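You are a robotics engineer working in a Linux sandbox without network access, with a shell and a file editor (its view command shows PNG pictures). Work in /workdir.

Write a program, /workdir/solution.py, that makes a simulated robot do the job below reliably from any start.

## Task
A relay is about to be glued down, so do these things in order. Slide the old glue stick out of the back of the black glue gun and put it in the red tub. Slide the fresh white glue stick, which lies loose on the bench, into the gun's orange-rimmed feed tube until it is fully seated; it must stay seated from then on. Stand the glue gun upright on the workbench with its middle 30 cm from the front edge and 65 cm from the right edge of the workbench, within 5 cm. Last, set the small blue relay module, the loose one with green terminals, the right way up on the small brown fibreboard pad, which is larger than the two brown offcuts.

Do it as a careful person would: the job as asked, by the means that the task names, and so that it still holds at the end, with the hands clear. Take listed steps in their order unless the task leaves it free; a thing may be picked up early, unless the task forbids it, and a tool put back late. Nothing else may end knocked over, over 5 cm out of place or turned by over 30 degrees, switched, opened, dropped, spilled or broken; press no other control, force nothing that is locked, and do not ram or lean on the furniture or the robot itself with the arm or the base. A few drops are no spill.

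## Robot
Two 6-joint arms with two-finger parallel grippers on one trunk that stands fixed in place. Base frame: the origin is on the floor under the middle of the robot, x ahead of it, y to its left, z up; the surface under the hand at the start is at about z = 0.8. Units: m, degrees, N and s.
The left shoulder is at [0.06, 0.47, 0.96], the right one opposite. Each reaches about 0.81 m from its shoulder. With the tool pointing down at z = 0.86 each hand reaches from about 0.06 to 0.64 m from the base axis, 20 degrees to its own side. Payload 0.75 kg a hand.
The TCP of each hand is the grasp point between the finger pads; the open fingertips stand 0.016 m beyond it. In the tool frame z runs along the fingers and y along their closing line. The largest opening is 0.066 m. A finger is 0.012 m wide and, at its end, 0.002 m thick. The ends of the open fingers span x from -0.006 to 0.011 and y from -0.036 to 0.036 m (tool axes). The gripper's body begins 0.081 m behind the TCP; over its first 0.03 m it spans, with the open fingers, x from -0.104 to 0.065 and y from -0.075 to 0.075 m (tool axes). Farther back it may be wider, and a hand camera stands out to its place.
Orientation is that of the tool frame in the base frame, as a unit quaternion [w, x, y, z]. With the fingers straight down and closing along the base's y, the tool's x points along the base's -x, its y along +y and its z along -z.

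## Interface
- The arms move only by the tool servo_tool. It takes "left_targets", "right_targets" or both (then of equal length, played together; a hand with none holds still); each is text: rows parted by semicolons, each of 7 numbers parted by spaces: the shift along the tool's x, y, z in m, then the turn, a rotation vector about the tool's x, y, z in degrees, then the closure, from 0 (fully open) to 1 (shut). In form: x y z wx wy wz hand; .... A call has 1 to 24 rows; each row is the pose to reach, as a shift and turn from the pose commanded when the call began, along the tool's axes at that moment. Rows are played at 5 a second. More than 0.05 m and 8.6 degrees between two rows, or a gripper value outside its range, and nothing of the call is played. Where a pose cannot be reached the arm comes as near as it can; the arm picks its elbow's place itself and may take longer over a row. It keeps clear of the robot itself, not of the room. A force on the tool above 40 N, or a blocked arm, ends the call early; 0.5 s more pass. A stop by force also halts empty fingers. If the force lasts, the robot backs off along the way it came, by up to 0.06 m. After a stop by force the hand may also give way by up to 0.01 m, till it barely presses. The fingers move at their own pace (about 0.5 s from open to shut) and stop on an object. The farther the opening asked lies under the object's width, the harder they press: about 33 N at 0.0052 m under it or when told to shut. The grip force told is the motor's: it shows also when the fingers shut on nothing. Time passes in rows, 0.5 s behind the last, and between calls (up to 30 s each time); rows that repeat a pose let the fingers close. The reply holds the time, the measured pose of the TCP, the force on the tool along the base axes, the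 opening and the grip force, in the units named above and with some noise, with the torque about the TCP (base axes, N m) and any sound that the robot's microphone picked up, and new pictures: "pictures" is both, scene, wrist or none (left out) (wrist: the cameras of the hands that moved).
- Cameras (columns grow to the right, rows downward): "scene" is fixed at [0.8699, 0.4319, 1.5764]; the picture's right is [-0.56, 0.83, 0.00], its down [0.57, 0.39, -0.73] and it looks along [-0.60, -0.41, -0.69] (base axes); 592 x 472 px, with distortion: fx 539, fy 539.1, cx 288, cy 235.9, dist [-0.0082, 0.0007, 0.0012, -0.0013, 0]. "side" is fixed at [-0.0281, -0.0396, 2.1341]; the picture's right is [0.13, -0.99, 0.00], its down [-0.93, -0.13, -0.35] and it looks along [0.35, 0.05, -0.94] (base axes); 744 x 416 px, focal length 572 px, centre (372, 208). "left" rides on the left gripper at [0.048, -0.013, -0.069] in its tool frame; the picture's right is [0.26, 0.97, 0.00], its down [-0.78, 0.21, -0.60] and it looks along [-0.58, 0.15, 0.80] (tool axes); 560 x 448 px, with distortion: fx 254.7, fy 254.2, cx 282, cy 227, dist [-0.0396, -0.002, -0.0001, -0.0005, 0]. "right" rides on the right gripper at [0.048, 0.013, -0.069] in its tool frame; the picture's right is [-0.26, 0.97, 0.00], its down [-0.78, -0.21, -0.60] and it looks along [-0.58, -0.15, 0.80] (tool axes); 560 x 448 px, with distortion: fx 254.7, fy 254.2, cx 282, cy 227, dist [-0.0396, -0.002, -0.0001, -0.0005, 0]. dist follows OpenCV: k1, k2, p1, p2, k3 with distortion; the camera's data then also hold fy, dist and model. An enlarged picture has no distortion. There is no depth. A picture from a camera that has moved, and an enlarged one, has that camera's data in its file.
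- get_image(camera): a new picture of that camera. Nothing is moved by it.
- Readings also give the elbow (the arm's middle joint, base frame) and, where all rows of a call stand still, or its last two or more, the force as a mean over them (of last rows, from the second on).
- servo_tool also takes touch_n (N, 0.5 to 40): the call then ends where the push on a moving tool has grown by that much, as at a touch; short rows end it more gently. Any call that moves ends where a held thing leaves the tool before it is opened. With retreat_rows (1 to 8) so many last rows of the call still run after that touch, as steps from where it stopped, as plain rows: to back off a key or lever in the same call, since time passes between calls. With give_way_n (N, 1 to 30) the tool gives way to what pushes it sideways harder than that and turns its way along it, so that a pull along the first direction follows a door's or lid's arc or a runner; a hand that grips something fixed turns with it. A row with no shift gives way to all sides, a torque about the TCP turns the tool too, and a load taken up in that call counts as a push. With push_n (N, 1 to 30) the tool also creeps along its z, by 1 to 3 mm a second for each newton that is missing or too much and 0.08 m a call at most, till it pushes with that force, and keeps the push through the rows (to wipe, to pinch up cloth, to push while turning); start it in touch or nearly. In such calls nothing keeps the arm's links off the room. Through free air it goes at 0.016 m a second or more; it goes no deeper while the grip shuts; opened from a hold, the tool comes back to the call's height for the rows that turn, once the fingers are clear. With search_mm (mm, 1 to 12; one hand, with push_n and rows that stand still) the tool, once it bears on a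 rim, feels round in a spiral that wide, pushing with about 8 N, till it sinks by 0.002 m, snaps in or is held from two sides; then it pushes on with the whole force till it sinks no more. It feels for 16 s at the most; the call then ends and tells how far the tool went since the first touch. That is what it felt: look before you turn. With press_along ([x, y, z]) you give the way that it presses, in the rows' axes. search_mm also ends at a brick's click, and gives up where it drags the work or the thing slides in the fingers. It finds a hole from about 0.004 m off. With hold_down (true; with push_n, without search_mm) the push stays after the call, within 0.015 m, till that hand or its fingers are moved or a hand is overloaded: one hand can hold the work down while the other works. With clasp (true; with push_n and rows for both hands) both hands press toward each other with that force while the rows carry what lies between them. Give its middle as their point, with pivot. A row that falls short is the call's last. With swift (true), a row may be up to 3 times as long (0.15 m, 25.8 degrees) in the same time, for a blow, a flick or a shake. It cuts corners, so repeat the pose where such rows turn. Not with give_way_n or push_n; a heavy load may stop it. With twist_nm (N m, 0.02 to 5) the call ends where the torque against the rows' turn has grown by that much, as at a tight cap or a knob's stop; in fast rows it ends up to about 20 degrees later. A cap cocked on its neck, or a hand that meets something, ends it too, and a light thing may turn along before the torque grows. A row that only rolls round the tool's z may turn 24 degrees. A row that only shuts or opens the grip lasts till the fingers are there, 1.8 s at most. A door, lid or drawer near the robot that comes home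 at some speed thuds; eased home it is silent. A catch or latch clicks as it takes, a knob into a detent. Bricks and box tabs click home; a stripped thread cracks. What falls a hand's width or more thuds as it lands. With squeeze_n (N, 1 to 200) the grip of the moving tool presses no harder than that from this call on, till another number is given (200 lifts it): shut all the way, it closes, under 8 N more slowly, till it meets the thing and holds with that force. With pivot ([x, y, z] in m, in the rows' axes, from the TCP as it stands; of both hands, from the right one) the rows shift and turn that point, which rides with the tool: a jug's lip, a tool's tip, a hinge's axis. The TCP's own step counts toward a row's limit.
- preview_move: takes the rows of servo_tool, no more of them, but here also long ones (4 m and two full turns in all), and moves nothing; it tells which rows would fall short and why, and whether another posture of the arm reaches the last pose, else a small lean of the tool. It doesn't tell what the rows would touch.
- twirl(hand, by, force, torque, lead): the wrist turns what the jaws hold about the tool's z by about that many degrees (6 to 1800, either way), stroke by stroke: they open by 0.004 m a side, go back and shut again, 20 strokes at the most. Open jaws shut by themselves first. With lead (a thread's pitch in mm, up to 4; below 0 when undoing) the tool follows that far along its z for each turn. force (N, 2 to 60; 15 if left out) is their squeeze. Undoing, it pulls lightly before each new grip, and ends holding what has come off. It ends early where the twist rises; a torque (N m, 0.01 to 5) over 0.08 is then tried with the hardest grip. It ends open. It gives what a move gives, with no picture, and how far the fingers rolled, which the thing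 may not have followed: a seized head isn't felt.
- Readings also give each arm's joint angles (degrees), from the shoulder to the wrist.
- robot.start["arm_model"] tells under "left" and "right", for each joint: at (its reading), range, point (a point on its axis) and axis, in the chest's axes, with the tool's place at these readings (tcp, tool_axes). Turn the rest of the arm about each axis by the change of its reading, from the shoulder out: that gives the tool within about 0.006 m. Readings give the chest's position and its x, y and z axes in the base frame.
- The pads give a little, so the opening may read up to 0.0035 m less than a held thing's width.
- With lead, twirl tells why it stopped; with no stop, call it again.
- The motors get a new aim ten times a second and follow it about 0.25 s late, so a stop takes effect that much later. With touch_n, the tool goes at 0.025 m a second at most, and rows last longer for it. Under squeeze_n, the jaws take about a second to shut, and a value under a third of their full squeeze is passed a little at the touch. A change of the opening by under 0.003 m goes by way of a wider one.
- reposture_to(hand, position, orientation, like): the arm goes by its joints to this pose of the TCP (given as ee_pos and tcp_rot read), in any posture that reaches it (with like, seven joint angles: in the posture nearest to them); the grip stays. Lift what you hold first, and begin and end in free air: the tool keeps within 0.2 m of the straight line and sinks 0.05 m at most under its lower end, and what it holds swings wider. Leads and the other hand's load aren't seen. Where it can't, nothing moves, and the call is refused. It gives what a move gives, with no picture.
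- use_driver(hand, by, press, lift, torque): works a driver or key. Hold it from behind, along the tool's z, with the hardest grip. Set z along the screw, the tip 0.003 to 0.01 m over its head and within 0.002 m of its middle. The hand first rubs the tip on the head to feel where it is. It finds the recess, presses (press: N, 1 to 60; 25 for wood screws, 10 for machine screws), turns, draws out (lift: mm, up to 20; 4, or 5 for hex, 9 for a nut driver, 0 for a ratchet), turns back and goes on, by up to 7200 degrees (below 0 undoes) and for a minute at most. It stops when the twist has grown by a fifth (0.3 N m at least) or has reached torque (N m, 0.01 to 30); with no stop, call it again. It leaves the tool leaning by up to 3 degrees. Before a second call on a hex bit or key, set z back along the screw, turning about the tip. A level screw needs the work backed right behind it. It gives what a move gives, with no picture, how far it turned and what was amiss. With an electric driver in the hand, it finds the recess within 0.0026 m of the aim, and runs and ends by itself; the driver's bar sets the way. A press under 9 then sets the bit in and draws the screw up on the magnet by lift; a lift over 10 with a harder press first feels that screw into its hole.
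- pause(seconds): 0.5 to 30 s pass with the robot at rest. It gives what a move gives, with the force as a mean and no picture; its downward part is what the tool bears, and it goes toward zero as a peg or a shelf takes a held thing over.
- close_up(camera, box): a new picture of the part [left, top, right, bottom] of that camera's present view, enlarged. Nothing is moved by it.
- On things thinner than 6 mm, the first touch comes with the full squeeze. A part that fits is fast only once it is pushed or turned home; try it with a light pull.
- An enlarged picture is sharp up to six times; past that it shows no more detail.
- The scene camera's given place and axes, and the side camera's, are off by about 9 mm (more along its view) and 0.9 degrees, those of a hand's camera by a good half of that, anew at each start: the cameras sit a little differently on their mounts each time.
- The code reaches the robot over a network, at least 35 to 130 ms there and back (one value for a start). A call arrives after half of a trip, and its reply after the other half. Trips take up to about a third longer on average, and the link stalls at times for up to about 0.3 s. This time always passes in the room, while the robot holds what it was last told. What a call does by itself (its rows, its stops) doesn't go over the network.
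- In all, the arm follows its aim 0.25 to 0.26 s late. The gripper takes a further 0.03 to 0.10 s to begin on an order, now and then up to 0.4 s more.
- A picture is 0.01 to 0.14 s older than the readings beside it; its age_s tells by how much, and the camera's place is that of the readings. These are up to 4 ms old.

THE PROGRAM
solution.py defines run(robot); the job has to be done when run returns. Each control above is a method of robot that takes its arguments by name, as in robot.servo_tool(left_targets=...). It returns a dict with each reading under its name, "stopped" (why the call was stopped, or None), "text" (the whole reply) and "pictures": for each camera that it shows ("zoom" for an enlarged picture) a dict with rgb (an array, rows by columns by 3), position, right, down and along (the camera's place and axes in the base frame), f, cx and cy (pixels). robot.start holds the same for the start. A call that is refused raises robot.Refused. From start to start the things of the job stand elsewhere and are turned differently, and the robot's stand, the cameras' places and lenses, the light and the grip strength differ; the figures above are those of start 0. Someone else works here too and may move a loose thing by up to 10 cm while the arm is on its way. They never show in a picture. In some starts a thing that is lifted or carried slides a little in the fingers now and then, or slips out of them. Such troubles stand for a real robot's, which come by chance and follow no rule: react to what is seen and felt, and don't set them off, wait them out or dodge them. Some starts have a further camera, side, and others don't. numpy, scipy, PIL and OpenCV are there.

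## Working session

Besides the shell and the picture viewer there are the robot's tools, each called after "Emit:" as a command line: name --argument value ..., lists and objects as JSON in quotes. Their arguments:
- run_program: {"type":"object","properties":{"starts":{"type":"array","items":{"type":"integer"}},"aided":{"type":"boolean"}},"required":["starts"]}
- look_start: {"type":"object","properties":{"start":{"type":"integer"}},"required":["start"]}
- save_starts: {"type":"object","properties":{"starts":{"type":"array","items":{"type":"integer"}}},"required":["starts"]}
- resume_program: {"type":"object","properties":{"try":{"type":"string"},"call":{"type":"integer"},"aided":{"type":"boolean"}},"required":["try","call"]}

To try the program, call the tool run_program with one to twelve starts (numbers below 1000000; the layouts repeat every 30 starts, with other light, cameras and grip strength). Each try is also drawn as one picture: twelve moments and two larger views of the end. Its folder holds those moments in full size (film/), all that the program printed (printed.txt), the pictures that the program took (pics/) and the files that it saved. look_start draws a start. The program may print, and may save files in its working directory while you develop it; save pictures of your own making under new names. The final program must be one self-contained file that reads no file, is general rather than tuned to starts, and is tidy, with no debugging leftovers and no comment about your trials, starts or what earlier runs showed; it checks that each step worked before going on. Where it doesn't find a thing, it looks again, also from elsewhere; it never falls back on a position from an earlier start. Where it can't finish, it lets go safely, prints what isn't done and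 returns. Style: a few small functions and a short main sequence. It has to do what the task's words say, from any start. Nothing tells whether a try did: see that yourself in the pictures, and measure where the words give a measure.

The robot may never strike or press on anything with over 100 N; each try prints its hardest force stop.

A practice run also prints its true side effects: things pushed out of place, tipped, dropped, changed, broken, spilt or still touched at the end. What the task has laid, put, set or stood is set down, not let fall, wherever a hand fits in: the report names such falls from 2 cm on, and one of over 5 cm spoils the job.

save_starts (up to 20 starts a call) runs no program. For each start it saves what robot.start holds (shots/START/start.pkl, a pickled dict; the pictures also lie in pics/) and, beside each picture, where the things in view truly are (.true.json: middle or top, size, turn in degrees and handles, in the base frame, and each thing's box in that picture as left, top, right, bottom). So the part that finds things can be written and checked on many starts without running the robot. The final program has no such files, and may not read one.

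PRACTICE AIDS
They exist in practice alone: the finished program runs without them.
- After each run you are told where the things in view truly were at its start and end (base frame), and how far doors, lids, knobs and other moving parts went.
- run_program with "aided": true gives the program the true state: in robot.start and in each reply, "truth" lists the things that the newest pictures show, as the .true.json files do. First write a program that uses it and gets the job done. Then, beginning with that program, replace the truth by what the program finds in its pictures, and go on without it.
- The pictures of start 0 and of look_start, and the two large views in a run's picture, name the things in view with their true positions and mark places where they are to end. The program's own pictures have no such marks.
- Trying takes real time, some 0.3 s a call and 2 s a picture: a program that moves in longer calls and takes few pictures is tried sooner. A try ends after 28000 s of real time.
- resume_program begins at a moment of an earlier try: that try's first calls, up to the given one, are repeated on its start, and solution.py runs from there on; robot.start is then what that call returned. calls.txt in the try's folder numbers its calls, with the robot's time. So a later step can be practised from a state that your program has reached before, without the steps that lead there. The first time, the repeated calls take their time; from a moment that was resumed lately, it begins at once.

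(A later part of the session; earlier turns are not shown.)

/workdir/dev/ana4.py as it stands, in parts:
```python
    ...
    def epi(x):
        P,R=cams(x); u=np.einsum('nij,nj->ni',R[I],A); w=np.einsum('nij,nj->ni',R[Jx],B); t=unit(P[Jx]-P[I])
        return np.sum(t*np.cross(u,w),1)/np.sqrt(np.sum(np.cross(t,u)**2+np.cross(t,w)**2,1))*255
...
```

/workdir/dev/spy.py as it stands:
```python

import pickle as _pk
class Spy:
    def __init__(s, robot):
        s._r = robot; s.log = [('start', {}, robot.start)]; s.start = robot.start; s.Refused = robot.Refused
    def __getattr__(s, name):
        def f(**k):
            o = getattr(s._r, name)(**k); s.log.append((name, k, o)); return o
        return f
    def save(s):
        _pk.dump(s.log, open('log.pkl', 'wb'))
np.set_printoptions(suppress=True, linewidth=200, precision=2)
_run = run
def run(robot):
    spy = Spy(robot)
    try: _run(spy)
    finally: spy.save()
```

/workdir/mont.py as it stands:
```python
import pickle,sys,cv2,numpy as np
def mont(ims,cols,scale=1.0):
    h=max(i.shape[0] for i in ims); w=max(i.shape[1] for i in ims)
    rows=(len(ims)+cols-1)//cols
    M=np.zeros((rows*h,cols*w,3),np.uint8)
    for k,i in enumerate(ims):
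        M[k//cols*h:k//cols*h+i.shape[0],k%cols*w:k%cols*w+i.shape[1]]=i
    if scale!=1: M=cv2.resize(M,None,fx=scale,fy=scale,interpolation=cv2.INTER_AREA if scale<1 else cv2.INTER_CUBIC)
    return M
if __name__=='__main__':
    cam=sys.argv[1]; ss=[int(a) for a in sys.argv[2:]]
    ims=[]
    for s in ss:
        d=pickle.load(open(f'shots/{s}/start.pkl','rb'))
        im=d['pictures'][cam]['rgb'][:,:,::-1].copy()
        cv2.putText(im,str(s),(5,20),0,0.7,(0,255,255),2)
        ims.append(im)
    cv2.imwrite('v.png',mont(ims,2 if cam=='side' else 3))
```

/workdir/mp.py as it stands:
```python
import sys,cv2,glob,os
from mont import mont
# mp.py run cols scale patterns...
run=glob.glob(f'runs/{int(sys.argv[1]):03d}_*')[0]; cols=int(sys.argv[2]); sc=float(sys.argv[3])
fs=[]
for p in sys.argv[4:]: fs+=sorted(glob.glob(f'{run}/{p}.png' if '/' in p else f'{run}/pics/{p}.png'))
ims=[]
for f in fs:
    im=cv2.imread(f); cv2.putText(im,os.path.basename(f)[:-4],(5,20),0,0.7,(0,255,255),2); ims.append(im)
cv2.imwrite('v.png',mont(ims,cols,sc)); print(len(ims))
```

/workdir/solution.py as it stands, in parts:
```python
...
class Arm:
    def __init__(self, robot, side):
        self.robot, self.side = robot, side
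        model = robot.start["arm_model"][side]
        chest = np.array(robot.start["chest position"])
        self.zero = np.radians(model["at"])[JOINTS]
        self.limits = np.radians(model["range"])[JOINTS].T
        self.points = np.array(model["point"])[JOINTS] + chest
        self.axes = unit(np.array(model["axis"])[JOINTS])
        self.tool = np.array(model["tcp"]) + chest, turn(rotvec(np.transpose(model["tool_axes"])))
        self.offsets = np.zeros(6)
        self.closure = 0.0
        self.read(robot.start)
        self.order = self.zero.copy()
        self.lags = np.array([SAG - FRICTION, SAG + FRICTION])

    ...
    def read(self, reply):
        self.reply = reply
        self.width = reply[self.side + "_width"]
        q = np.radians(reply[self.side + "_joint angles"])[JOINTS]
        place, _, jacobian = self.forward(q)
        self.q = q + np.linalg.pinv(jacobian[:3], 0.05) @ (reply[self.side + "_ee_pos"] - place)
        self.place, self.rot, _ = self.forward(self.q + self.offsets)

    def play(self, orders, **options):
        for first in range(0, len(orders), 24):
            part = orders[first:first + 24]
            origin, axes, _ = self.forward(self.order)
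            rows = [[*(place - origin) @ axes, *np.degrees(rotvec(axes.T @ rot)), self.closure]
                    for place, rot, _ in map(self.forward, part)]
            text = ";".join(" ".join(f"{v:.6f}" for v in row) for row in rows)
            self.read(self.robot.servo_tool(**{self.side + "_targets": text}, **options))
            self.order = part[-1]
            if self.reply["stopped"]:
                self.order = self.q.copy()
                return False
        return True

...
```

```bash
cd /workdir; python3 - <<'E'
import pickle,cv2
from mont import mont
ims=[]
for s in [1,2,3,4,5,7,8,10,12,13,15,16,19,21,23,25]:
    d=pickle.load(open(f'shots/{s}/start.pkl','rb'))
    im=d['pictures']['left' if s%2 else 'right']['rgb'][:,:,::-1].copy()
    cv2.putText(im,str(s),(5,25),0,0.9,(0,255,255),2); ims.append(im)
cv2.imwrite('v.png',mont(ims,4,0.75))
E
```

```text
(no output)
```

View /workdir/v.png

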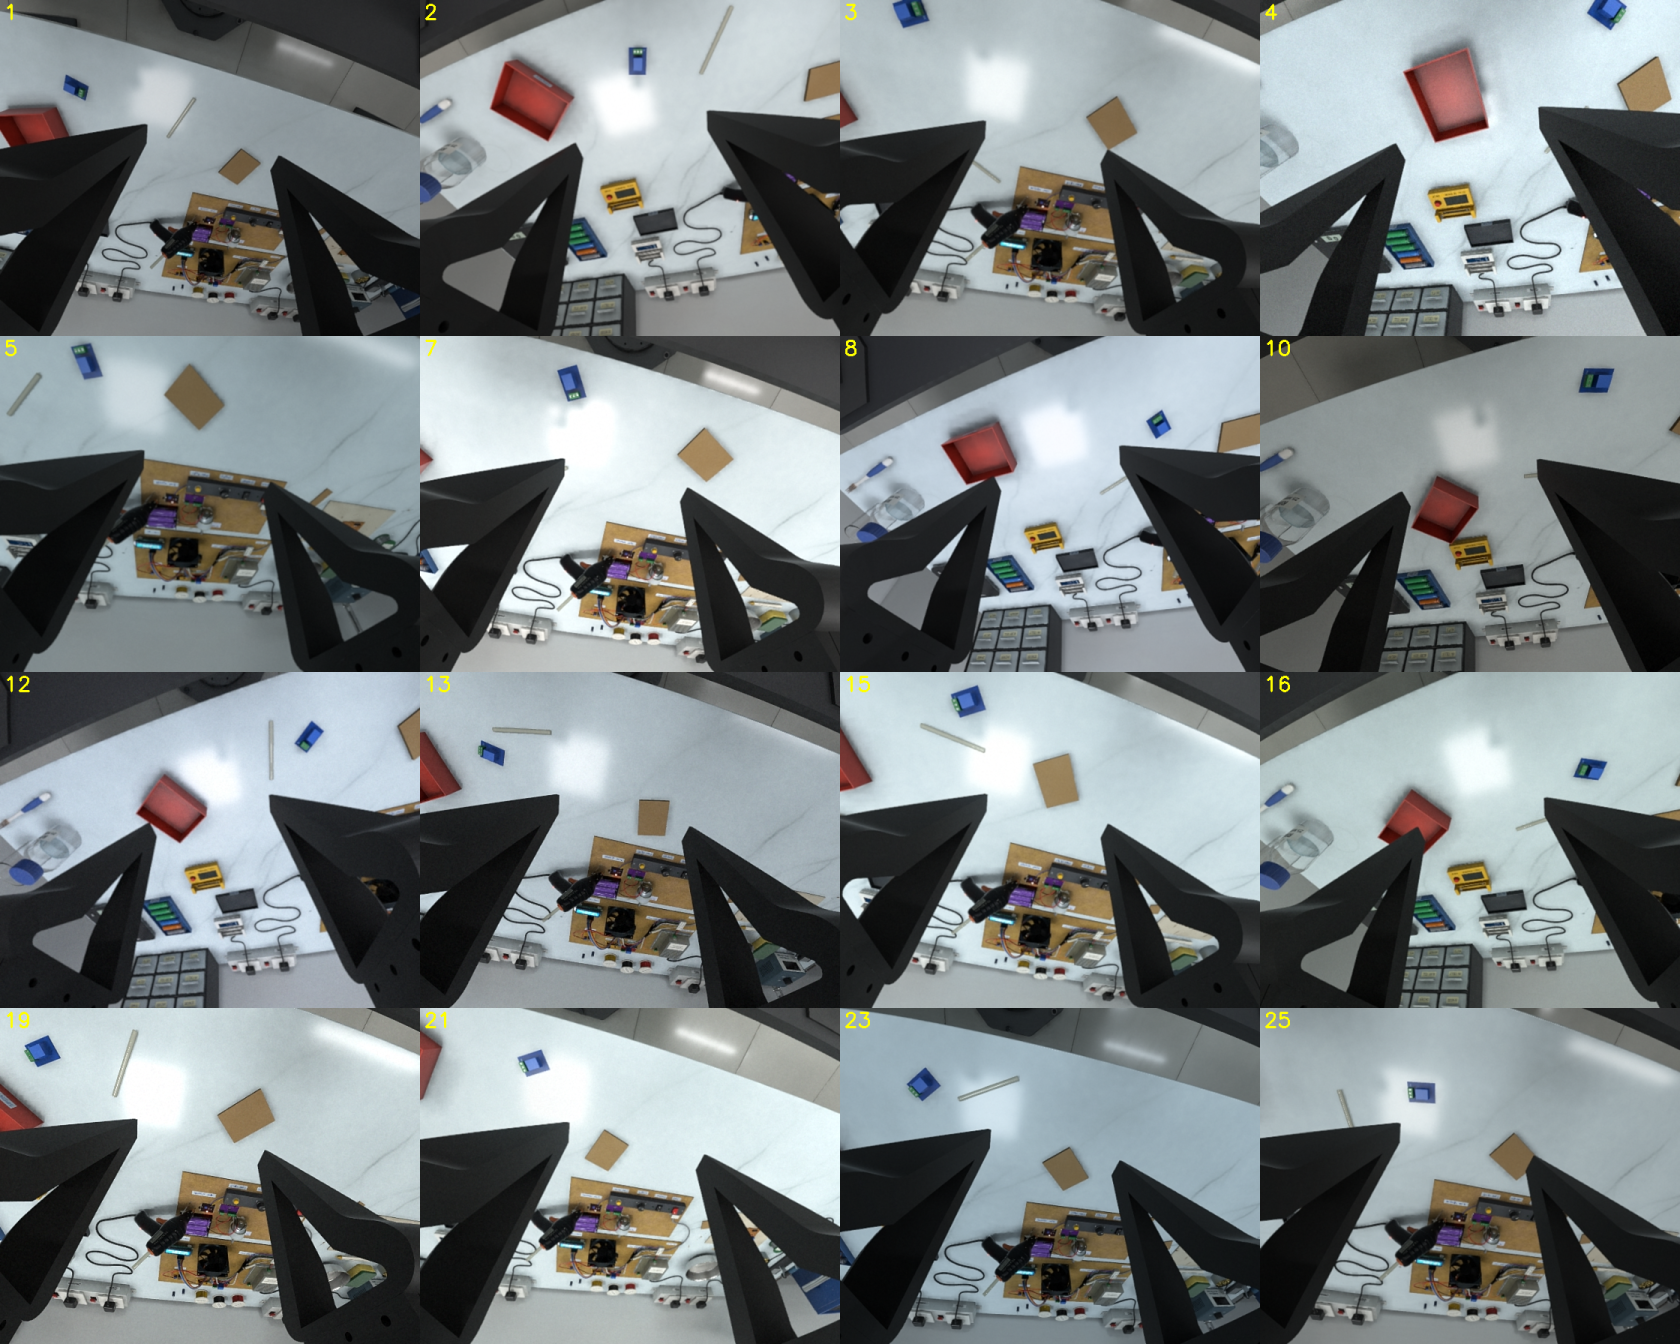

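```bash
mkdir -p /workdir/src; cd /workdir; cat > src/a_head.py <<'E'
"""Swap the glue gun's stick, stand the gun at its place and set the relay on the pad."""
import itertools

import cv2
import numpy as np
from scipy.optimize import least_squares
from scipy.spatial.transform import Rotation

BENCH = 0.8
UP = np.array([0.0, 0.0, 1.0])


class Trouble(Exception):
    """A step did not work."""


# ---------------------------------------------------------------- geometry

def unit(v):
    return v / np.linalg.norm(v, axis=-1, keepdims=True)


def turn(degrees):
    return Rotation.from_rotvec(degrees, degrees=True).as_matrix()


def angles(matrix):
    return Rotation.from_matrix(matrix).as_rotvec(degrees=True)


def heading(yaw, dip=0.0):
    """Unit vector with that compass angle, pointing dip degrees below level."""
    yaw, dip = np.radians(np.broadcast_arrays(yaw, dip))
    return np.stack([np.cos(yaw) * np.cos(dip), np.sin(yaw) * np.cos(dip), -np.sin(dip)], -1)


def bearing(v):
    return np.degrees(np.arctan2(v[..., 1], v[..., 0]))


def leaning(yaw, lean, roll=0.0):
    """Tool axes with the fingers down, swung out toward yaw by lean and sideways by roll."""
    euler = np.stack(np.broadcast_arrays(yaw, roll, 180.0 - lean), -1)
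    return Rotation.from_euler("ZXY", euler, degrees=True).as_matrix()


class View:
    """A picture with the place and axes of its camera."""

    def __init__(self, picture, position, axes):
        self.rgb, self.position, self.axes = picture["rgb"], position, axes
        f = picture["f"]
        self.lens = np.array([[f, 0, picture["cx"]], [0, picture.get("fy", f), picture["cy"]], [0, 0, 1]])
        self.dist = np.array(picture.get("dist", np.zeros(5)), float)

    def pixels(self, points):
        local = (points - self.position) @ self.axes
        flat = np.clip(local[..., :2] / np.maximum(local[..., 2:], 1e-3), -1.5, 1.5)
        square = np.sum(flat ** 2, -1, keepdims=True)
        bent = flat * (1 + self.dist[0] * square + self.dist[1] * square ** 2)
        return bent * np.diag(self.lens)[:2] + self.lens[:2, 2]

    def rays(self, pixels):
        flat = cv2.undistortPoints(np.float64(pixels).reshape(-1, 1, 2), self.lens, self.dist)[:, 0]
        return unit(np.c_[flat, np.ones(len(flat))]) @ self.axes.T

    def at_height(self, pixels, height):
        rays = self.rays(pixels)
        return self.position + rays * ((height - self.position[2]) / np.minimum(rays[:, 2:], -1e-3))

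    def colours(self, points):
        return cv2.remap(self.rgb, np.float32(self.pixels(points)), None, cv2.INTER_LINEAR)

E
cat > src/b_arm.py <<'E'

# ---------------------------------------------------------------- arms

UPPER_ARM, FOREARM, HAND, ELBOW_CRANK = 0.3059, 0.3, 0.2, 11.31
JOINTS = [0, 1, 3, 4, 5, 6]
FRICTION = np.array([0.15, 1.15, 0.5, 0.0, 0.25, 0.0])
SAG = np.array([0, -0.55, 0.0, 0, -0.15, 0])


class Arm:
    def __init__(self, robot, side):
        self.robot, self.side, self.sign = robot, side, 1 if side == "left" else -1
        model = robot.start["arm_model"][side]
        self.shoulder = np.add(robot.start["chest position"], model["point"][1]).round(3)
        self.limits = np.array(model["range"])[JOINTS].T
        self.order = np.array(model["at"])[JOINTS]
        self.offsets, self.sag, self.closure = np.zeros(6), SAG.copy(), 0.0
        self.read(robot.start)
        place, rot = self.forward(self.order)
        picture = robot.get_image(camera=side)["pictures"][side]
        self.told_mount = self.mount = (picture["position"] - place) @ rot, rot.T @ camera_axes(picture)

    def forward(self, q):
        waist, shoulder, elbow, twist, bend, roll = np.transpose(q)
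        yaw, dip = -self.sign * waist, shoulder + elbow - 90
        forearm = Rotation.from_euler("ZY", np.transpose([yaw, dip + 90]), degrees=True)
        wrist = Rotation.from_euler("ZYZ", np.transpose([-self.sign * twist, bend, -self.sign * roll]), degrees=True)
        rot = (forearm * wrist).as_matrix()
        links = UPPER_ARM * heading(yaw, shoulder + ELBOW_CRANK - 90) + FOREARM * heading(yaw, dip)
        return self.shoulder + links + HAND * rot[..., 2], rot

    def inverse(self, place, rot):
        span = place - HAND * rot[..., 2] - self.shoulder
        yaw, length = bearing(span), np.linalg.norm(span, axis=-1)
        rise = np.degrees(np.arcsin(span[..., 2] / length))
        lift, drop = (np.degrees(np.arccos(np.clip((a * a + length ** 2 - b * b) / (2 * a * length), -1, 1)))
                      for a, b in [(UPPER_ARM, FOREARM), (FOREARM, UPPER_ARM)])
        forearm = Rotation.from_euler("ZY", np.transpose([yaw, drop - rise + 90]), degrees=True)
        twist, bend, roll = (forearm.inv() * Rotation.from_matrix(rot)).as_euler("ZYZ", degrees=True).T
        return np.transpose([-self.sign * yaw, 90 - rise - lift - ELBOW_CRANK, lift + drop + ELBOW_CRANK,
                             -self.sign * twist, bend, -self.sign * roll])

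    def read(self, reply):
        self.reply, self.width = reply, reply[self.side + "_width"]
        rot = self.forward(np.array(reply[self.side + "_joint angles"])[JOINTS])[1]
        self.q = self.inverse(np.array(reply[self.side + "_ee_pos"]), rot)
        self.place, self.rot = self.forward(self.q + self.offsets)

    def joints_of(self, picture):
        rot = camera_axes(picture) @ self.told_mount[1].T
        return self.inverse(picture["position"] - rot @ self.told_mount[0], rot)

    def camera(self, q):
        place, rot = self.forward(q + self.offsets)
        return place + rot @ self.mount[0], rot @ self.mount[1]

    def view(self, picture):
        return View(picture, *self.camera(self.joints_of(picture)))

    def look(self, at=None, span=0.1):
        if at is None:
            return self.view(self.robot.get_image(camera=self.side)["pictures"][self.side])
        whole = View(self.robot.start["pictures"][self.side], *self.camera(self.q))
        size = np.array(whole.rgb.shape[1::-1])
        half = size / 2 * np.clip(span / np.linalg.norm(at - whole.position) * whole.lens[0, 0] / size[1], 0.17, 0.9)
        middle = np.clip(whole.pixels(at), half, size - half)
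        box = [int(v) for v in np.r_[middle - half, middle + half]]
        return self.view(self.robot.close_up(camera=self.side, box=box)["pictures"]["zoom"])

    def play(self, orders, **options):
        for first in range(0, len(orders), 24):
            part = np.array(orders[first:first + 24])
            (origin, axes), (places, rots) = self.forward(self.order), self.forward(part)
            rows = np.c_[(places - origin) @ axes, angles(axes.T @ rots), np.full(len(part), self.closure)]
            text = ";".join(" ".join(f"{v:.6f}" for v in row) for row in rows)
            self.read(self.robot.servo_tool(**{self.side + "_targets": text}, **options))
            self.order = part[-1]
            if self.reply["stopped"]:
                self.order = self.q + self.sag
                return False
        return True

    def swing(self, place, rot):
        goal = self.inverse(place, rot) - self.offsets + self.sag
        places, rots = self.forward(np.linspace(self.order, goal, 21))
        pace = np.r_[np.diff(places, axis=0) / 0.04, angles(rots[1:] @ rots[:-1].swapaxes(1, 2)) / 7.5]
        rows = int(20 * np.linalg.norm(pace, axis=1).max()) + 1
        return self.play([*np.linspace(self.order, goal, rows + 1)[1:], goal, goal])


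def camera_axes(picture):
    return turn(angles(np.column_stack([picture["right"], picture["down"], picture["along"]])))


# x, y (to the arm's own side), z, yaw (outward), lean
SURVEY = [(0.27, 0.1, 1.1, -10, 0), (0.33, 0.12, 1.02, -100, 0), (0.47, 0.15, 1.04, -70, 20), (0.48, 0.06, 1.03, -25, 35),
          (0.35, 0.2, 0.98, 25, 25), (0.43, 0.22, 1.1, 5, 3), (0.27, 0.46, 1.12, 0, 0)]


def matches(views):
    """Features that two pictures share: both pictures' numbers and both rays in camera axes."""
    sift, found = cv2.SIFT_create(contrastThreshold=0.02, enable_precise_upscale=True), []
    features = [sift.detectAndCompute(cv2.cvtColor(view.rgb, cv2.COLOR_RGB2GRAY), None) for view in views]
    rays = [view.rays([k.pt for k in keys]) @ view.axes for view, (keys, _) in zip(views, features)]
    for i, j in itertools.combinations(range(len(views)), 2):
        pairs = cv2.BFMatcher().knnMatch(features[i][1], features[j][1], 2)
        found += [(i, j, rays[i][a.queryIdx], rays[j][a.trainIdx]) for a, b in pairs if a.distance < 0.7 * b.distance]
    return map(np.array, zip(*[f for f in found if np.linalg.norm(f[2] - f[3]) > 0.02]))


def calibrate(arms, shots):
    """Fit each arm's joint offsets and camera mount so that all the pictures agree."""
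    first, second, ray1, ray2 = matches([arm.view(picture) for arm, pictures in zip(arms, shots) for picture in pictures])
    joints = [np.array([arm.joints_of(picture) for picture in pictures]) for arm, pictures in zip(arms, shots)]
    spread = np.array([0.3, 0.3, 0.4, 3, 2, 3, 0.003, 0.003, 0.006, 0.4, 0.4, 0.2])

    def misses(x, tolerance):
        for arm, error in zip(arms, x.reshape(2, 12) * spread):
            arm.offsets, arm.mount = error[:6], (arm.told_mount[0] + error[6:9], turn(error[9:]) @ arm.told_mount[1])
        places, axes = map(np.concatenate, zip(*[arm.camera(q) for arm, q in zip(arms, joints)]))
        base = unit(places[second] - places[first])
        u, v = np.einsum("nij,nj->ni", axes[first], ray1), np.einsum("nij,nj->ni", axes[second], ray2)
        miss = np.sum(base * np.cross(u, v), 1) / np.linalg.norm(np.c_[np.cross(base, u), np.cross(base, v)], axis=1)
        return np.r_[miss / np.hypot(miss, tolerance), x]

    x = np.zeros(24)
    for tolerance in (0.05, 0.015, 0.005, 0.002):
        x = least_squares(misses, x, args=(tolerance,), max_nfev=20).x
    agreed = np.sum(np.abs(misses(x, 0.002)[:-24]) < 0.7)
    return agreed

E
cat > dev/e5.py <<'E'

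def run(robot):
    arms = [Arm(robot, h) for h in ('left', 'right')]
    def go(a, x, y, z, yaw, lean): a.swing(np.array([x, a.sign * y, z]), leaning(a.sign * yaw, lean))
    for a in arms: go(a, *SURVEY[-1])
    shots = []
    for a in arms:
        shots.append([])
        for p in SURVEY:
            go(a, *p); shots[-1].append(robot.get_image(camera=a.side)['pictures'][a.side])
    print(calibrate(arms, shots))
    for a in arms: print(a.offsets, (a.mount[0] - a.told_mount[0]) * 1000)
    g = np.array([t['centre'] for t in robot.start['truth'] if t['name'] == 'glue gun'][0])
    L, R = arms
    for a, yaw, lean, d in [(L, -33, 25, 0.16), (L, -67, 35, 0.14), (L, 0, 45, 0.14), (L, -40, 60, 0.14), (R, 45, 35, 0.25), (R, 75, 35, 0.25), (R, 23, 65, 0.2)]:
        rot = leaning(yaw, lean)
        for k in range(30):
            p = g - rot @ np.array([-0.35, 0, 1]) * (d + 0.01 * k)
            if a.inverse(p, rot)[2] > 45: break
        if a is R and L.place[0] > 0.3: go(L, *SURVEY[-1])
        a.swing(p, rot); a.look(g, 0.2)
    go(R, *SURVEY[-1])
    if abs(g[0] - 0.669) < 0.01 and abs(g[1] - 0.101) < 0.01:
        L.swing(np.array([0.46, 0.02, 0.96]), leaning(-10, 45)); L.play([L.q + SAG] * 5)
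        for j in (0, 1, 2, 3, 4):
            out = []
            for f in (0, 0.5, 0.8, 1.1, 1.5, -0.5, -0.8, -1.1, -1.5):
                p0 = L.place; q0 = L.q.copy(); o = q0 + SAG; e = np.eye(6)[j]
                L.play([o + e * f * max(FRICTION[j], 0.25 * (j == 3))] * 10 + [o])
                v = (L.forward(q0 + L.offsets + e * 0.1)[0] - p0)
                out.append(round(float((L.place - p0) @ unit(v) * 1000), 1))
            print(j, out)
E
cat src/a_head.py src/b_arm.py dev/e5.py dev/spy.py > solution.py
cat > dev/t_kin.py <<'E'
exec(open('src/a_head.py').read()+open('src/b_arm.py').read())
import pickle,types
L=pickle.load(open('runs/006_start9/log.pkl','rb'))
for h in('left','right'):
    a=Arm(types.SimpleNamespace(start=L[0][2],get_image=lambda camera:L[0][2]),h); E=[]
    print(a.told_mount)
    for n,k,o in L:
        if h+'_width' in o:
            q=np.array(o[h+'_joint angles'])[JOINTS]; p,R=a.forward(q); w=o[h+'_tcp_rot']
            a.read(o)
            E.append(np.r_[(p-o[h+'_ee_pos'])*1000,angles(R@Rotation.from_quat([*w[1:],w[0]]).as_matrix().T),a.q-q])
    print(np.mean(E,0).round(2),np.std(E,0).round(2))
E
python3 dev/t_kin.py
```

```text
(array([ 0.04818884, -0.01180652, -0.06942627]), array([[ 2.56079700e-01, -7.74748396e-01, -5.78090053e-01],
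       [ 9.66655388e-01,  2.05699005e-01,  1.52529605e-01],
       [ 7.40482216e-04, -5.97873600e-01,  8.01590051e-01]]))
[ 0.32 -0.33 -0.24  0.02  0.01 -0.06 -0.01 -0.1   0.08  0.    0.02 -0.01] [0.21 0.23 0.35 0.06 0.06 0.06 0.04 0.04 0.07 0.06 0.06 0.08]
(array([ 0.04806013,  0.0120176 , -0.07019292]), array([[-2.57327567e-01, -7.74359774e-01, -5.78056626e-01],
       [ 9.66324183e-01, -2.06400734e-01, -1.53675990e-01],
       [-3.10807196e-04, -5.98135166e-01,  8.01395175e-01]]))
[ 0.37  0.27 -0.26 -0.01  0.03  0.01  0.   -0.1   0.08 -0.01  0.02  0.01] [0.21 0.21 0.43 0.06 0.06 0.06 0.04 0.04 0.07 0.06 0.07 0.07]
```

```bash
cd /workdir; sed -i 's/0.3059, 0.3, 0.2, 11.31/0.30585, 0.3, 0.2, 11.23/; s/        place, rot = self.forward(self.order)$/        place, rot = self.place, self.forward(self.order)[1]/; s/picture = robot.get_image(camera=side)\["pictures"\]\[side\]/picture = robot.start["pictures"][side]/' src/b_arm.py; python3 dev/t_kin.py | grep -v '^  '; cat src/a_head.py src/b_arm.py dev/e5.py dev/spy.py > solution.py
```

```text
(array([ 0.04783814, -0.01229148, -0.06915932]), array([[ 2.56079700e-01, -7.74748396e-01, -5.78090053e-01],
[ 0.   -0.1  -0.19  0.02  0.01 -0.06 -0.01 -0.02 -0.01  0.    0.03 -0.01] [0.23 0.22 0.31 0.06 0.06 0.06 0.04 0.04 0.07 0.06 0.06 0.08]
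(array([ 0.04802849,  0.01239015, -0.06969884]), array([[-2.57327567e-01, -7.74359774e-01, -5.78056626e-01],
[ 0.05  0.03 -0.22 -0.01  0.03  0.01  0.   -0.02 -0.01 -0.01  0.03  0.01] [0.22 0.2  0.36 0.06 0.06 0.06 0.04 0.04 0.07 0.06 0.07 0.07]
```

Emit:
run_program --starts '[9,7]' --aided true

```text
start 9: the program ran to its end; ended at 224 s after 97 calls; force stops 0; side effects: none; picture: runs/007_start9/film.png
truly, at the start (base frame, m): hot glue stick middle [0.671, 0.096, 0.904], turned 113.0 degrees; spent cell tub middle [0.469, -0.211, 0.82], turned 104.0 degrees; hot glue stick middle [0.393, 0.071, 0.804], turned 179.0 degrees; glue gun feed tube top [0.658, 0.125, 0.866], turned -96.0 degrees; glue gun middle [0.669, 0.101, 0.86], turned 113.0 degrees; workbench middle [0.72, 0.21, 0.4], turned -90.0 degrees; relay module middle [0.314, -0.061, 0.808], turned 65.0 degrees; fibreboard mounting pad middle [0.409, 0.143, 0.803], turned -111.0 degrees; test button middle [0.616, -0.239, 0.823], slid to -0.0 (shut 0.0, open 0.002); fan test button middle [0.588, 0.248, 0.825], slid to -0.0 (shut 0.0, open 0.002); cell tester middle [0.63, -0.21, 0.815], turned -90.0 degrees; speed dial middle [0.588, 0.305, 0.829], turned to 0.0 degrees (shut 0.0, open 240.0); cap middle [0.415, -0.5, 0.929], turned -90.0 degrees; tester bay spring middle [0.655, -0.242, 0.822], slid to -0.0016 (shut -0.002, open 0.001); charge switch middle [0.588, 0.355, 0.824], turned to -12.0 degrees (shut -12.0, open 12.0); red motor wire middle [0.657, 0.243, 0.838]
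truly, at the end (base frame, m): hot glue stick middle [0.671, 0.096, 0.904], turned 113.0 degrees; spent cell tub middle [0.469, -0.211, 0.82], turned 104.0 degrees; hot glue stick middle [0.393, 0.071, 0.804], turned 179.0 degrees; glue gun feed tube top [0.658, 0.125, 0.866], turned -96.0 degrees; glue gun middle [0.669, 0.101, 0.86], turned 113.0 degrees; workbench middle [0.72, 0.21, 0.4], turned -90.0 degrees; relay module middle [0.314, -0.061, 0.808], turned 65.0 degrees; fibreboard mounting pad middle [0.409, 0.143, 0.803], turned -111.0 degrees; cap middle [0.415, -0.5, 0.929], turned -90.0 degrees; glue gun trigger middle [0.668, 0.102, 0.839], turned to -0.0 degrees (shut 0.0, open 16.0); front holder bay spring middle [0.677, 0.14, 0.814], slid to -0.0001 (shut -0.002, open 0.001); lithium cell with the torn sleeve middle [0.676, 0.176, 0.814], turned 92.0 degrees; bottle of rinse water middle [0.415, -0.5, 0.868], turned -90.0 degrees; purple lithium cell middle [0.696, 0.172, 0.814], turned -88.0 degrees; red motor wire middle [0.657, 0.243, 0.838]; speed dial middle [0.588, 0.305, 0.829], turned to 0.0 degrees (shut 0.0, open 240.0)
truly, parts that move: test button slides from 0 (shut) to 2 (open) mm: -0 at the start, -0 to -0 on the way, -0 at the end; fan test button slides from 0 (shut) to 2 (open) mm: -0 at the start, -0 to -0 on the way, -0 at the end; speed dial turns from 0 (shut) to 240 (open) degrees: 0 at the start, 0 to 0 on the way, 0 at the end; tester bay spring slides from -2 (shut) to 1 (open) mm: -1.6 at the start, -1.6 to -1.6 on the way, -1.6 at the end; charge switch turns from -12 (shut) to 12 (open) degrees: -12 at the start, -12 to -12 on the way, -12 at the end; load switch turns from -12 (shut) to 12 (open) degrees: -12 at the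 start, -12 to -12 on the way, -12 at the end; glue gun trigger turns from 0 (shut) to 16 (open) degrees: -0 at the start, -0 to -0 on the way, -0 at the end; cooling fan rotor turns from 0 (shut) to 360 (open) degrees: -0 at the start, -0 to -0 on the way, -0 at the end
639
[ 0.11 -0.27  0.21  0.05 -1.75  1.47] [ 3.99 -2.79 -7.04]
[-0.48  0.02 -0.25  1.03 -0.63  4.19] [-5.38 -1.4  -0.55]
0 [-0.6, -0.0, 0.1, 0.6, 1.5, -0.2, -0.1, -0.7, -1.6]
1 [-0.2, -0.3, 1.5, 2.9, 6.9, -1.2, -1.2, -1.8, -3.0]
2 [-0.1, 0.5, 0.7, 1.2, 3.4, -0.1, -2.3, -3.6, -3.6]
3 [-0.1, -0.1, 0.0, -0.1, -0.4, -0.4, -0.9, -0.5, -0.2]
4 [0.1, 0.2, 0.2, 0.1, 0.3, 0.1, -0.1, -0.1, -0.3]

start 7: the program ran to its end; ended at 94 s after 50 calls; force stops 0; side effects: none; picture: runs/007_start7/film.png
truly, at the start (base frame, m): hot glue stick middle [0.621, 0.046, 0.904], turned 113.0 degrees; spent cell tub middle [0.444, -0.344, 0.82], turned -45.0 degrees; hot glue stick middle [0.421, -0.054, 0.804], turned -50.0 degrees; glue gun feed tube top [0.608, 0.075, 0.866], turned -96.0 degrees; glue gun middle [0.619, 0.051, 0.86], turned 113.0 degrees; workbench middle [0.67, 0.16, 0.4], turned -90.0 degrees; relay module middle [0.254, -0.017, 0.808], turned 116.0 degrees; fibreboard mounting pad middle [0.308, 0.22, 0.803], turned -116.0 degrees; fan test button middle [0.538, 0.198, 0.825], slid to -0.0 (shut 0.0, open 0.002); test button middle [0.566, -0.289, 0.823], slid to -0.0 (shut 0.0, open 0.002); cell tester middle [0.58, -0.26, 0.815], turned -90.0 degrees; speed dial middle [0.538, 0.255, 0.829], turned to 0.0 degrees (shut 0.0, open 240.0); glue gun trigger middle [0.618, 0.052, 0.839], turned to -0.0 degrees (shut 0.0, open 16.0); red motor wire middle [0.607, 0.193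, 0.838]; charge switch middle [0.538, 0.305, 0.824], turned to -12.0 degrees (shut -12.0, open 12.0); battery board middle [0.59, 0.235, 0.822], turned -90.0 degrees
truly, at the end (base frame, m): hot glue stick middle [0.621, 0.046, 0.904], turned 113.0 degrees; spent cell tub middle [0.444, -0.344, 0.82], turned -45.0 degrees; hot glue stick middle [0.421, -0.054, 0.804], turned -50.0 degrees; glue gun feed tube top [0.608, 0.075, 0.866], turned -96.0 degrees; glue gun middle [0.619, 0.051, 0.86], turned 113.0 degrees; workbench middle [0.67, 0.16, 0.4], turned -90.0 degrees; relay module middle [0.254, -0.017, 0.808], turned 116.0 degrees; fibreboard mounting pad middle [0.308, 0.22, 0.803], turned -116.0 degrees; cap middle [0.365, -0.55, 0.929], turned -90.0 degrees; bottle of rinse water middle [0.365, -0.55, 0.868], turned -90.0 degrees; flux cleaning toothbrush middle [0.275, -0.6, 0.808], turned -82.0 degrees; lab beaker middle [0.38, -0.655, 0.847], turned -90.0 degrees; fibreboard offcut middle [0.53, 0.5, 0.801], turned -20.0 degrees; load switch middle [0.538, 0.35, 0.824], turned to -12.0 degrees (shut -12.0, open 12.0); charge switch middle [0.538, 0.305, 0.824], turned to -12.0 degrees (shut -12.0, open 12.0)
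truly, parts that move: fan test button slides from 0 (shut) to 2 (open) mm: -0 at the start, -0 to -0 on the way, -0 at the end; test button slides from 0 (shut) to 2 (open) mm: -0 at the start, -0 to -0 on the way, -0 at the end; speed dial turns from 0 (shut) to 240 (open) degrees: 0 at the start, 0 to 0 on the way, 0 at the end; glue gun trigger turns from 0 (shut) to 16 (open) degrees: -0 at the start, -0 to -0 on the way, -0 at the end; charge switch turns from -12 (shut) to 12 (open) degrees: -12 at the start, -12 to -12 on the way, -12 at the end; load switch turns from -12 (shut) to 12 (open) degrees: -12 at the start, -12 to -12 on the way, -12 at the end; tester bay spring slides from -2 (shut) to 1 (open) mm: -1.6 at the start, -1.6 to -1.6 on the way, -1.6 at the end; centre holder bay spring slides from -2 (shut) to 1 (open) mm: -0.1 at the start, -0.1 to -0.1 on the way, -0.1 at the end
783
[-0.63 -0.05 -0.16  2.08 -1.25 -1.36] [ 5.35  2.57 -5.14]
[-1.4   0.04 -0.28  4.01 -0.69  1.42] [-4.88 -3.47  2.11]
```

```bash
cd /workdir; python3 mp.py 7 4 0.85 '*zoom'; ls runs/ ; cat > dev/load.py <<'E'
import pickle,types,glob,sys,os,time
os.environ['OMP_NUM_THREADS']='1'
for f in sorted(glob.glob('src/*.py')): exec(compile(open(f).read(),f,'exec'))
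np.set_printoptions(suppress=True,linewidth=200,precision=2)
sys.path.insert(0,'.')
from mont import mont
def load(run):
    L=pickle.load(open(run+'/log.pkl','rb'))
    arms=[Arm(types.SimpleNamespace(start=L[0][2]),h) for h in('left','right')]
    shots=[[o['pictures'][a.side] for n,k,o in L if n=='get_image' and k['camera']==a.side][:len(SURVEY)] for a in arms]
    return L,arms,shots
def truth(o,name):
    return [t for t in o['truth'] if t['name']==name]
E
```

```text
7
003_start0
004_start0
005_start27
006_start0
006_start27
006_start9
007_start7
007_start9
```

View /workdir/v.png

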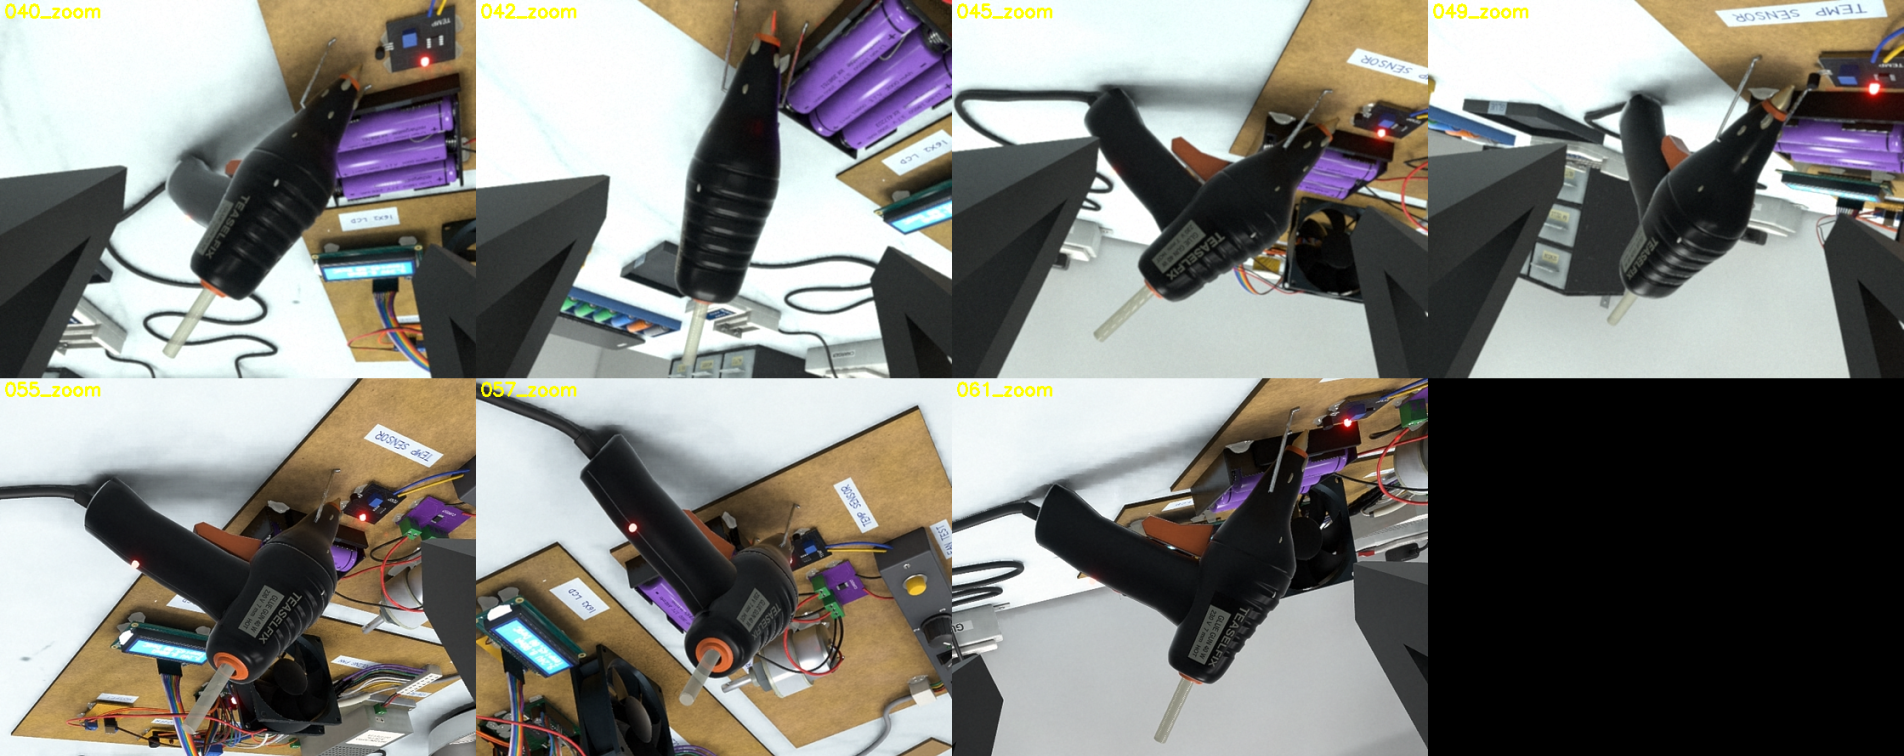

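```bash
cd /workdir; cat > dev/t_gun.py <<'E'
exec(open('dev/load.py').read())
L,arms,shots=load('runs/007_start7'); t=time.time(); print(calibrate(arms,shots),time.time()-t)
Z=[arms[k['camera']=='right'].view(o['pictures']['zoom']) for n,k,o in L if n=='close_up']
def tri(obs):
    A=np.zeros((3,3));b=np.zeros(3)
    for i,(u,v) in obs:
        uv=(np.array([u-(i%4)*476,v-(i//4)*378.25]))/0.85
        r=Z[i].rays([uv])[0]; M=np.eye(3)-np.outer(r,r); A+=M; b+=M@Z[i].position
    return np.linalg.solve(A,b)
G=turn([0,0,113.3]); g=np.array([0.619,0.051,0.8])
P={'end':tri([(0,(170,352)),(2,(1098,337)),(3,(1612,322)),(4,(192,725)),(5,(687,700)),(6,(1159,740))]),
'ring':tri([(0,(212,289)),(1,(700,302)),(2,(1150,288)),(4,(231,667)),(5,(714,659)),(6,(1189,681))]),
'led':tri([(4,(135,563)),(5,(632,527))]),
'collar':tri([(0,(349,82)),(1,(769,38)),(2,(1326,129)),(3,(1775,109)),(6,(1297,448))]),
'butt':tri([(2,(1098,97)),(4,(92,491)),(5,(595,445)),(6,(1040,500))]),
'foot':tri([(0,(334,40)),(2,(1328,91)),(3,(1757,58)),(4,(338,471)),(5,(796,506)),(6,(1294,409))])}
for k,p in P.items(): print(k,(p-g)@G*1000)
d=unit(P['collar']-P['ring']); print(bearing(d),np.degrees(np.arcsin(d[2])),np.linalg.norm(P['collar']-P['ring']),np.linalg.norm(P['end']-P['ring']))
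print('true end',(np.array([0.621,0.046,0.904])-0.05*heading(113.3,51)-g)@G*1000)
o=P['ring']; side=unit(np.cross(UP,d)); top=np.cross(d,side)
s,t=np.meshgrid(np.arange(-0.05,0.14,0.00025),np.arange(0.04,-0.11,-0.00025))
ims=[]
for v,ax in((Z[6],top),(Z[1],side)):
    im=v.colours(o+s[...,None]*d+t[...,None]*ax)[:,:,::-1].copy(); im=(255*(im/255.)**0.6).astype(np.uint8)
    for a in range(0,760,40): cv2.line(im,(a,0),(a,600),(0,200,0),1); cv2.putText(im,str(a//4-50),(a+2,12),0,0.4,(0,0,255))
    for a in range(0,600,40): cv2.line(im,(0,a),(760,a),(0,200,0),1); cv2.putText(im,str(40-a//4),(2,a-2),0,0.4,(0,0,255))
    ims.append(im)
cv2.imwrite('v.png',mont(ims,2))
E
python3 dev/t_gun.py
```

```text
783 2.290128469467163
end [-35.11  -0.99 142.6 ]
ring [-11.69  -1.34 114.38]
led [-52.33   1.38  53.73]
collar [63.2  -5.04 16.57]
butt [-67.57   0.02   7.53]
foot [64.18 12.84  4.14]
110.47185116137459 -52.52471354511456 0.12324054743468972 0.036668909229987334
true end [-36.85   0.14 142.86]
```

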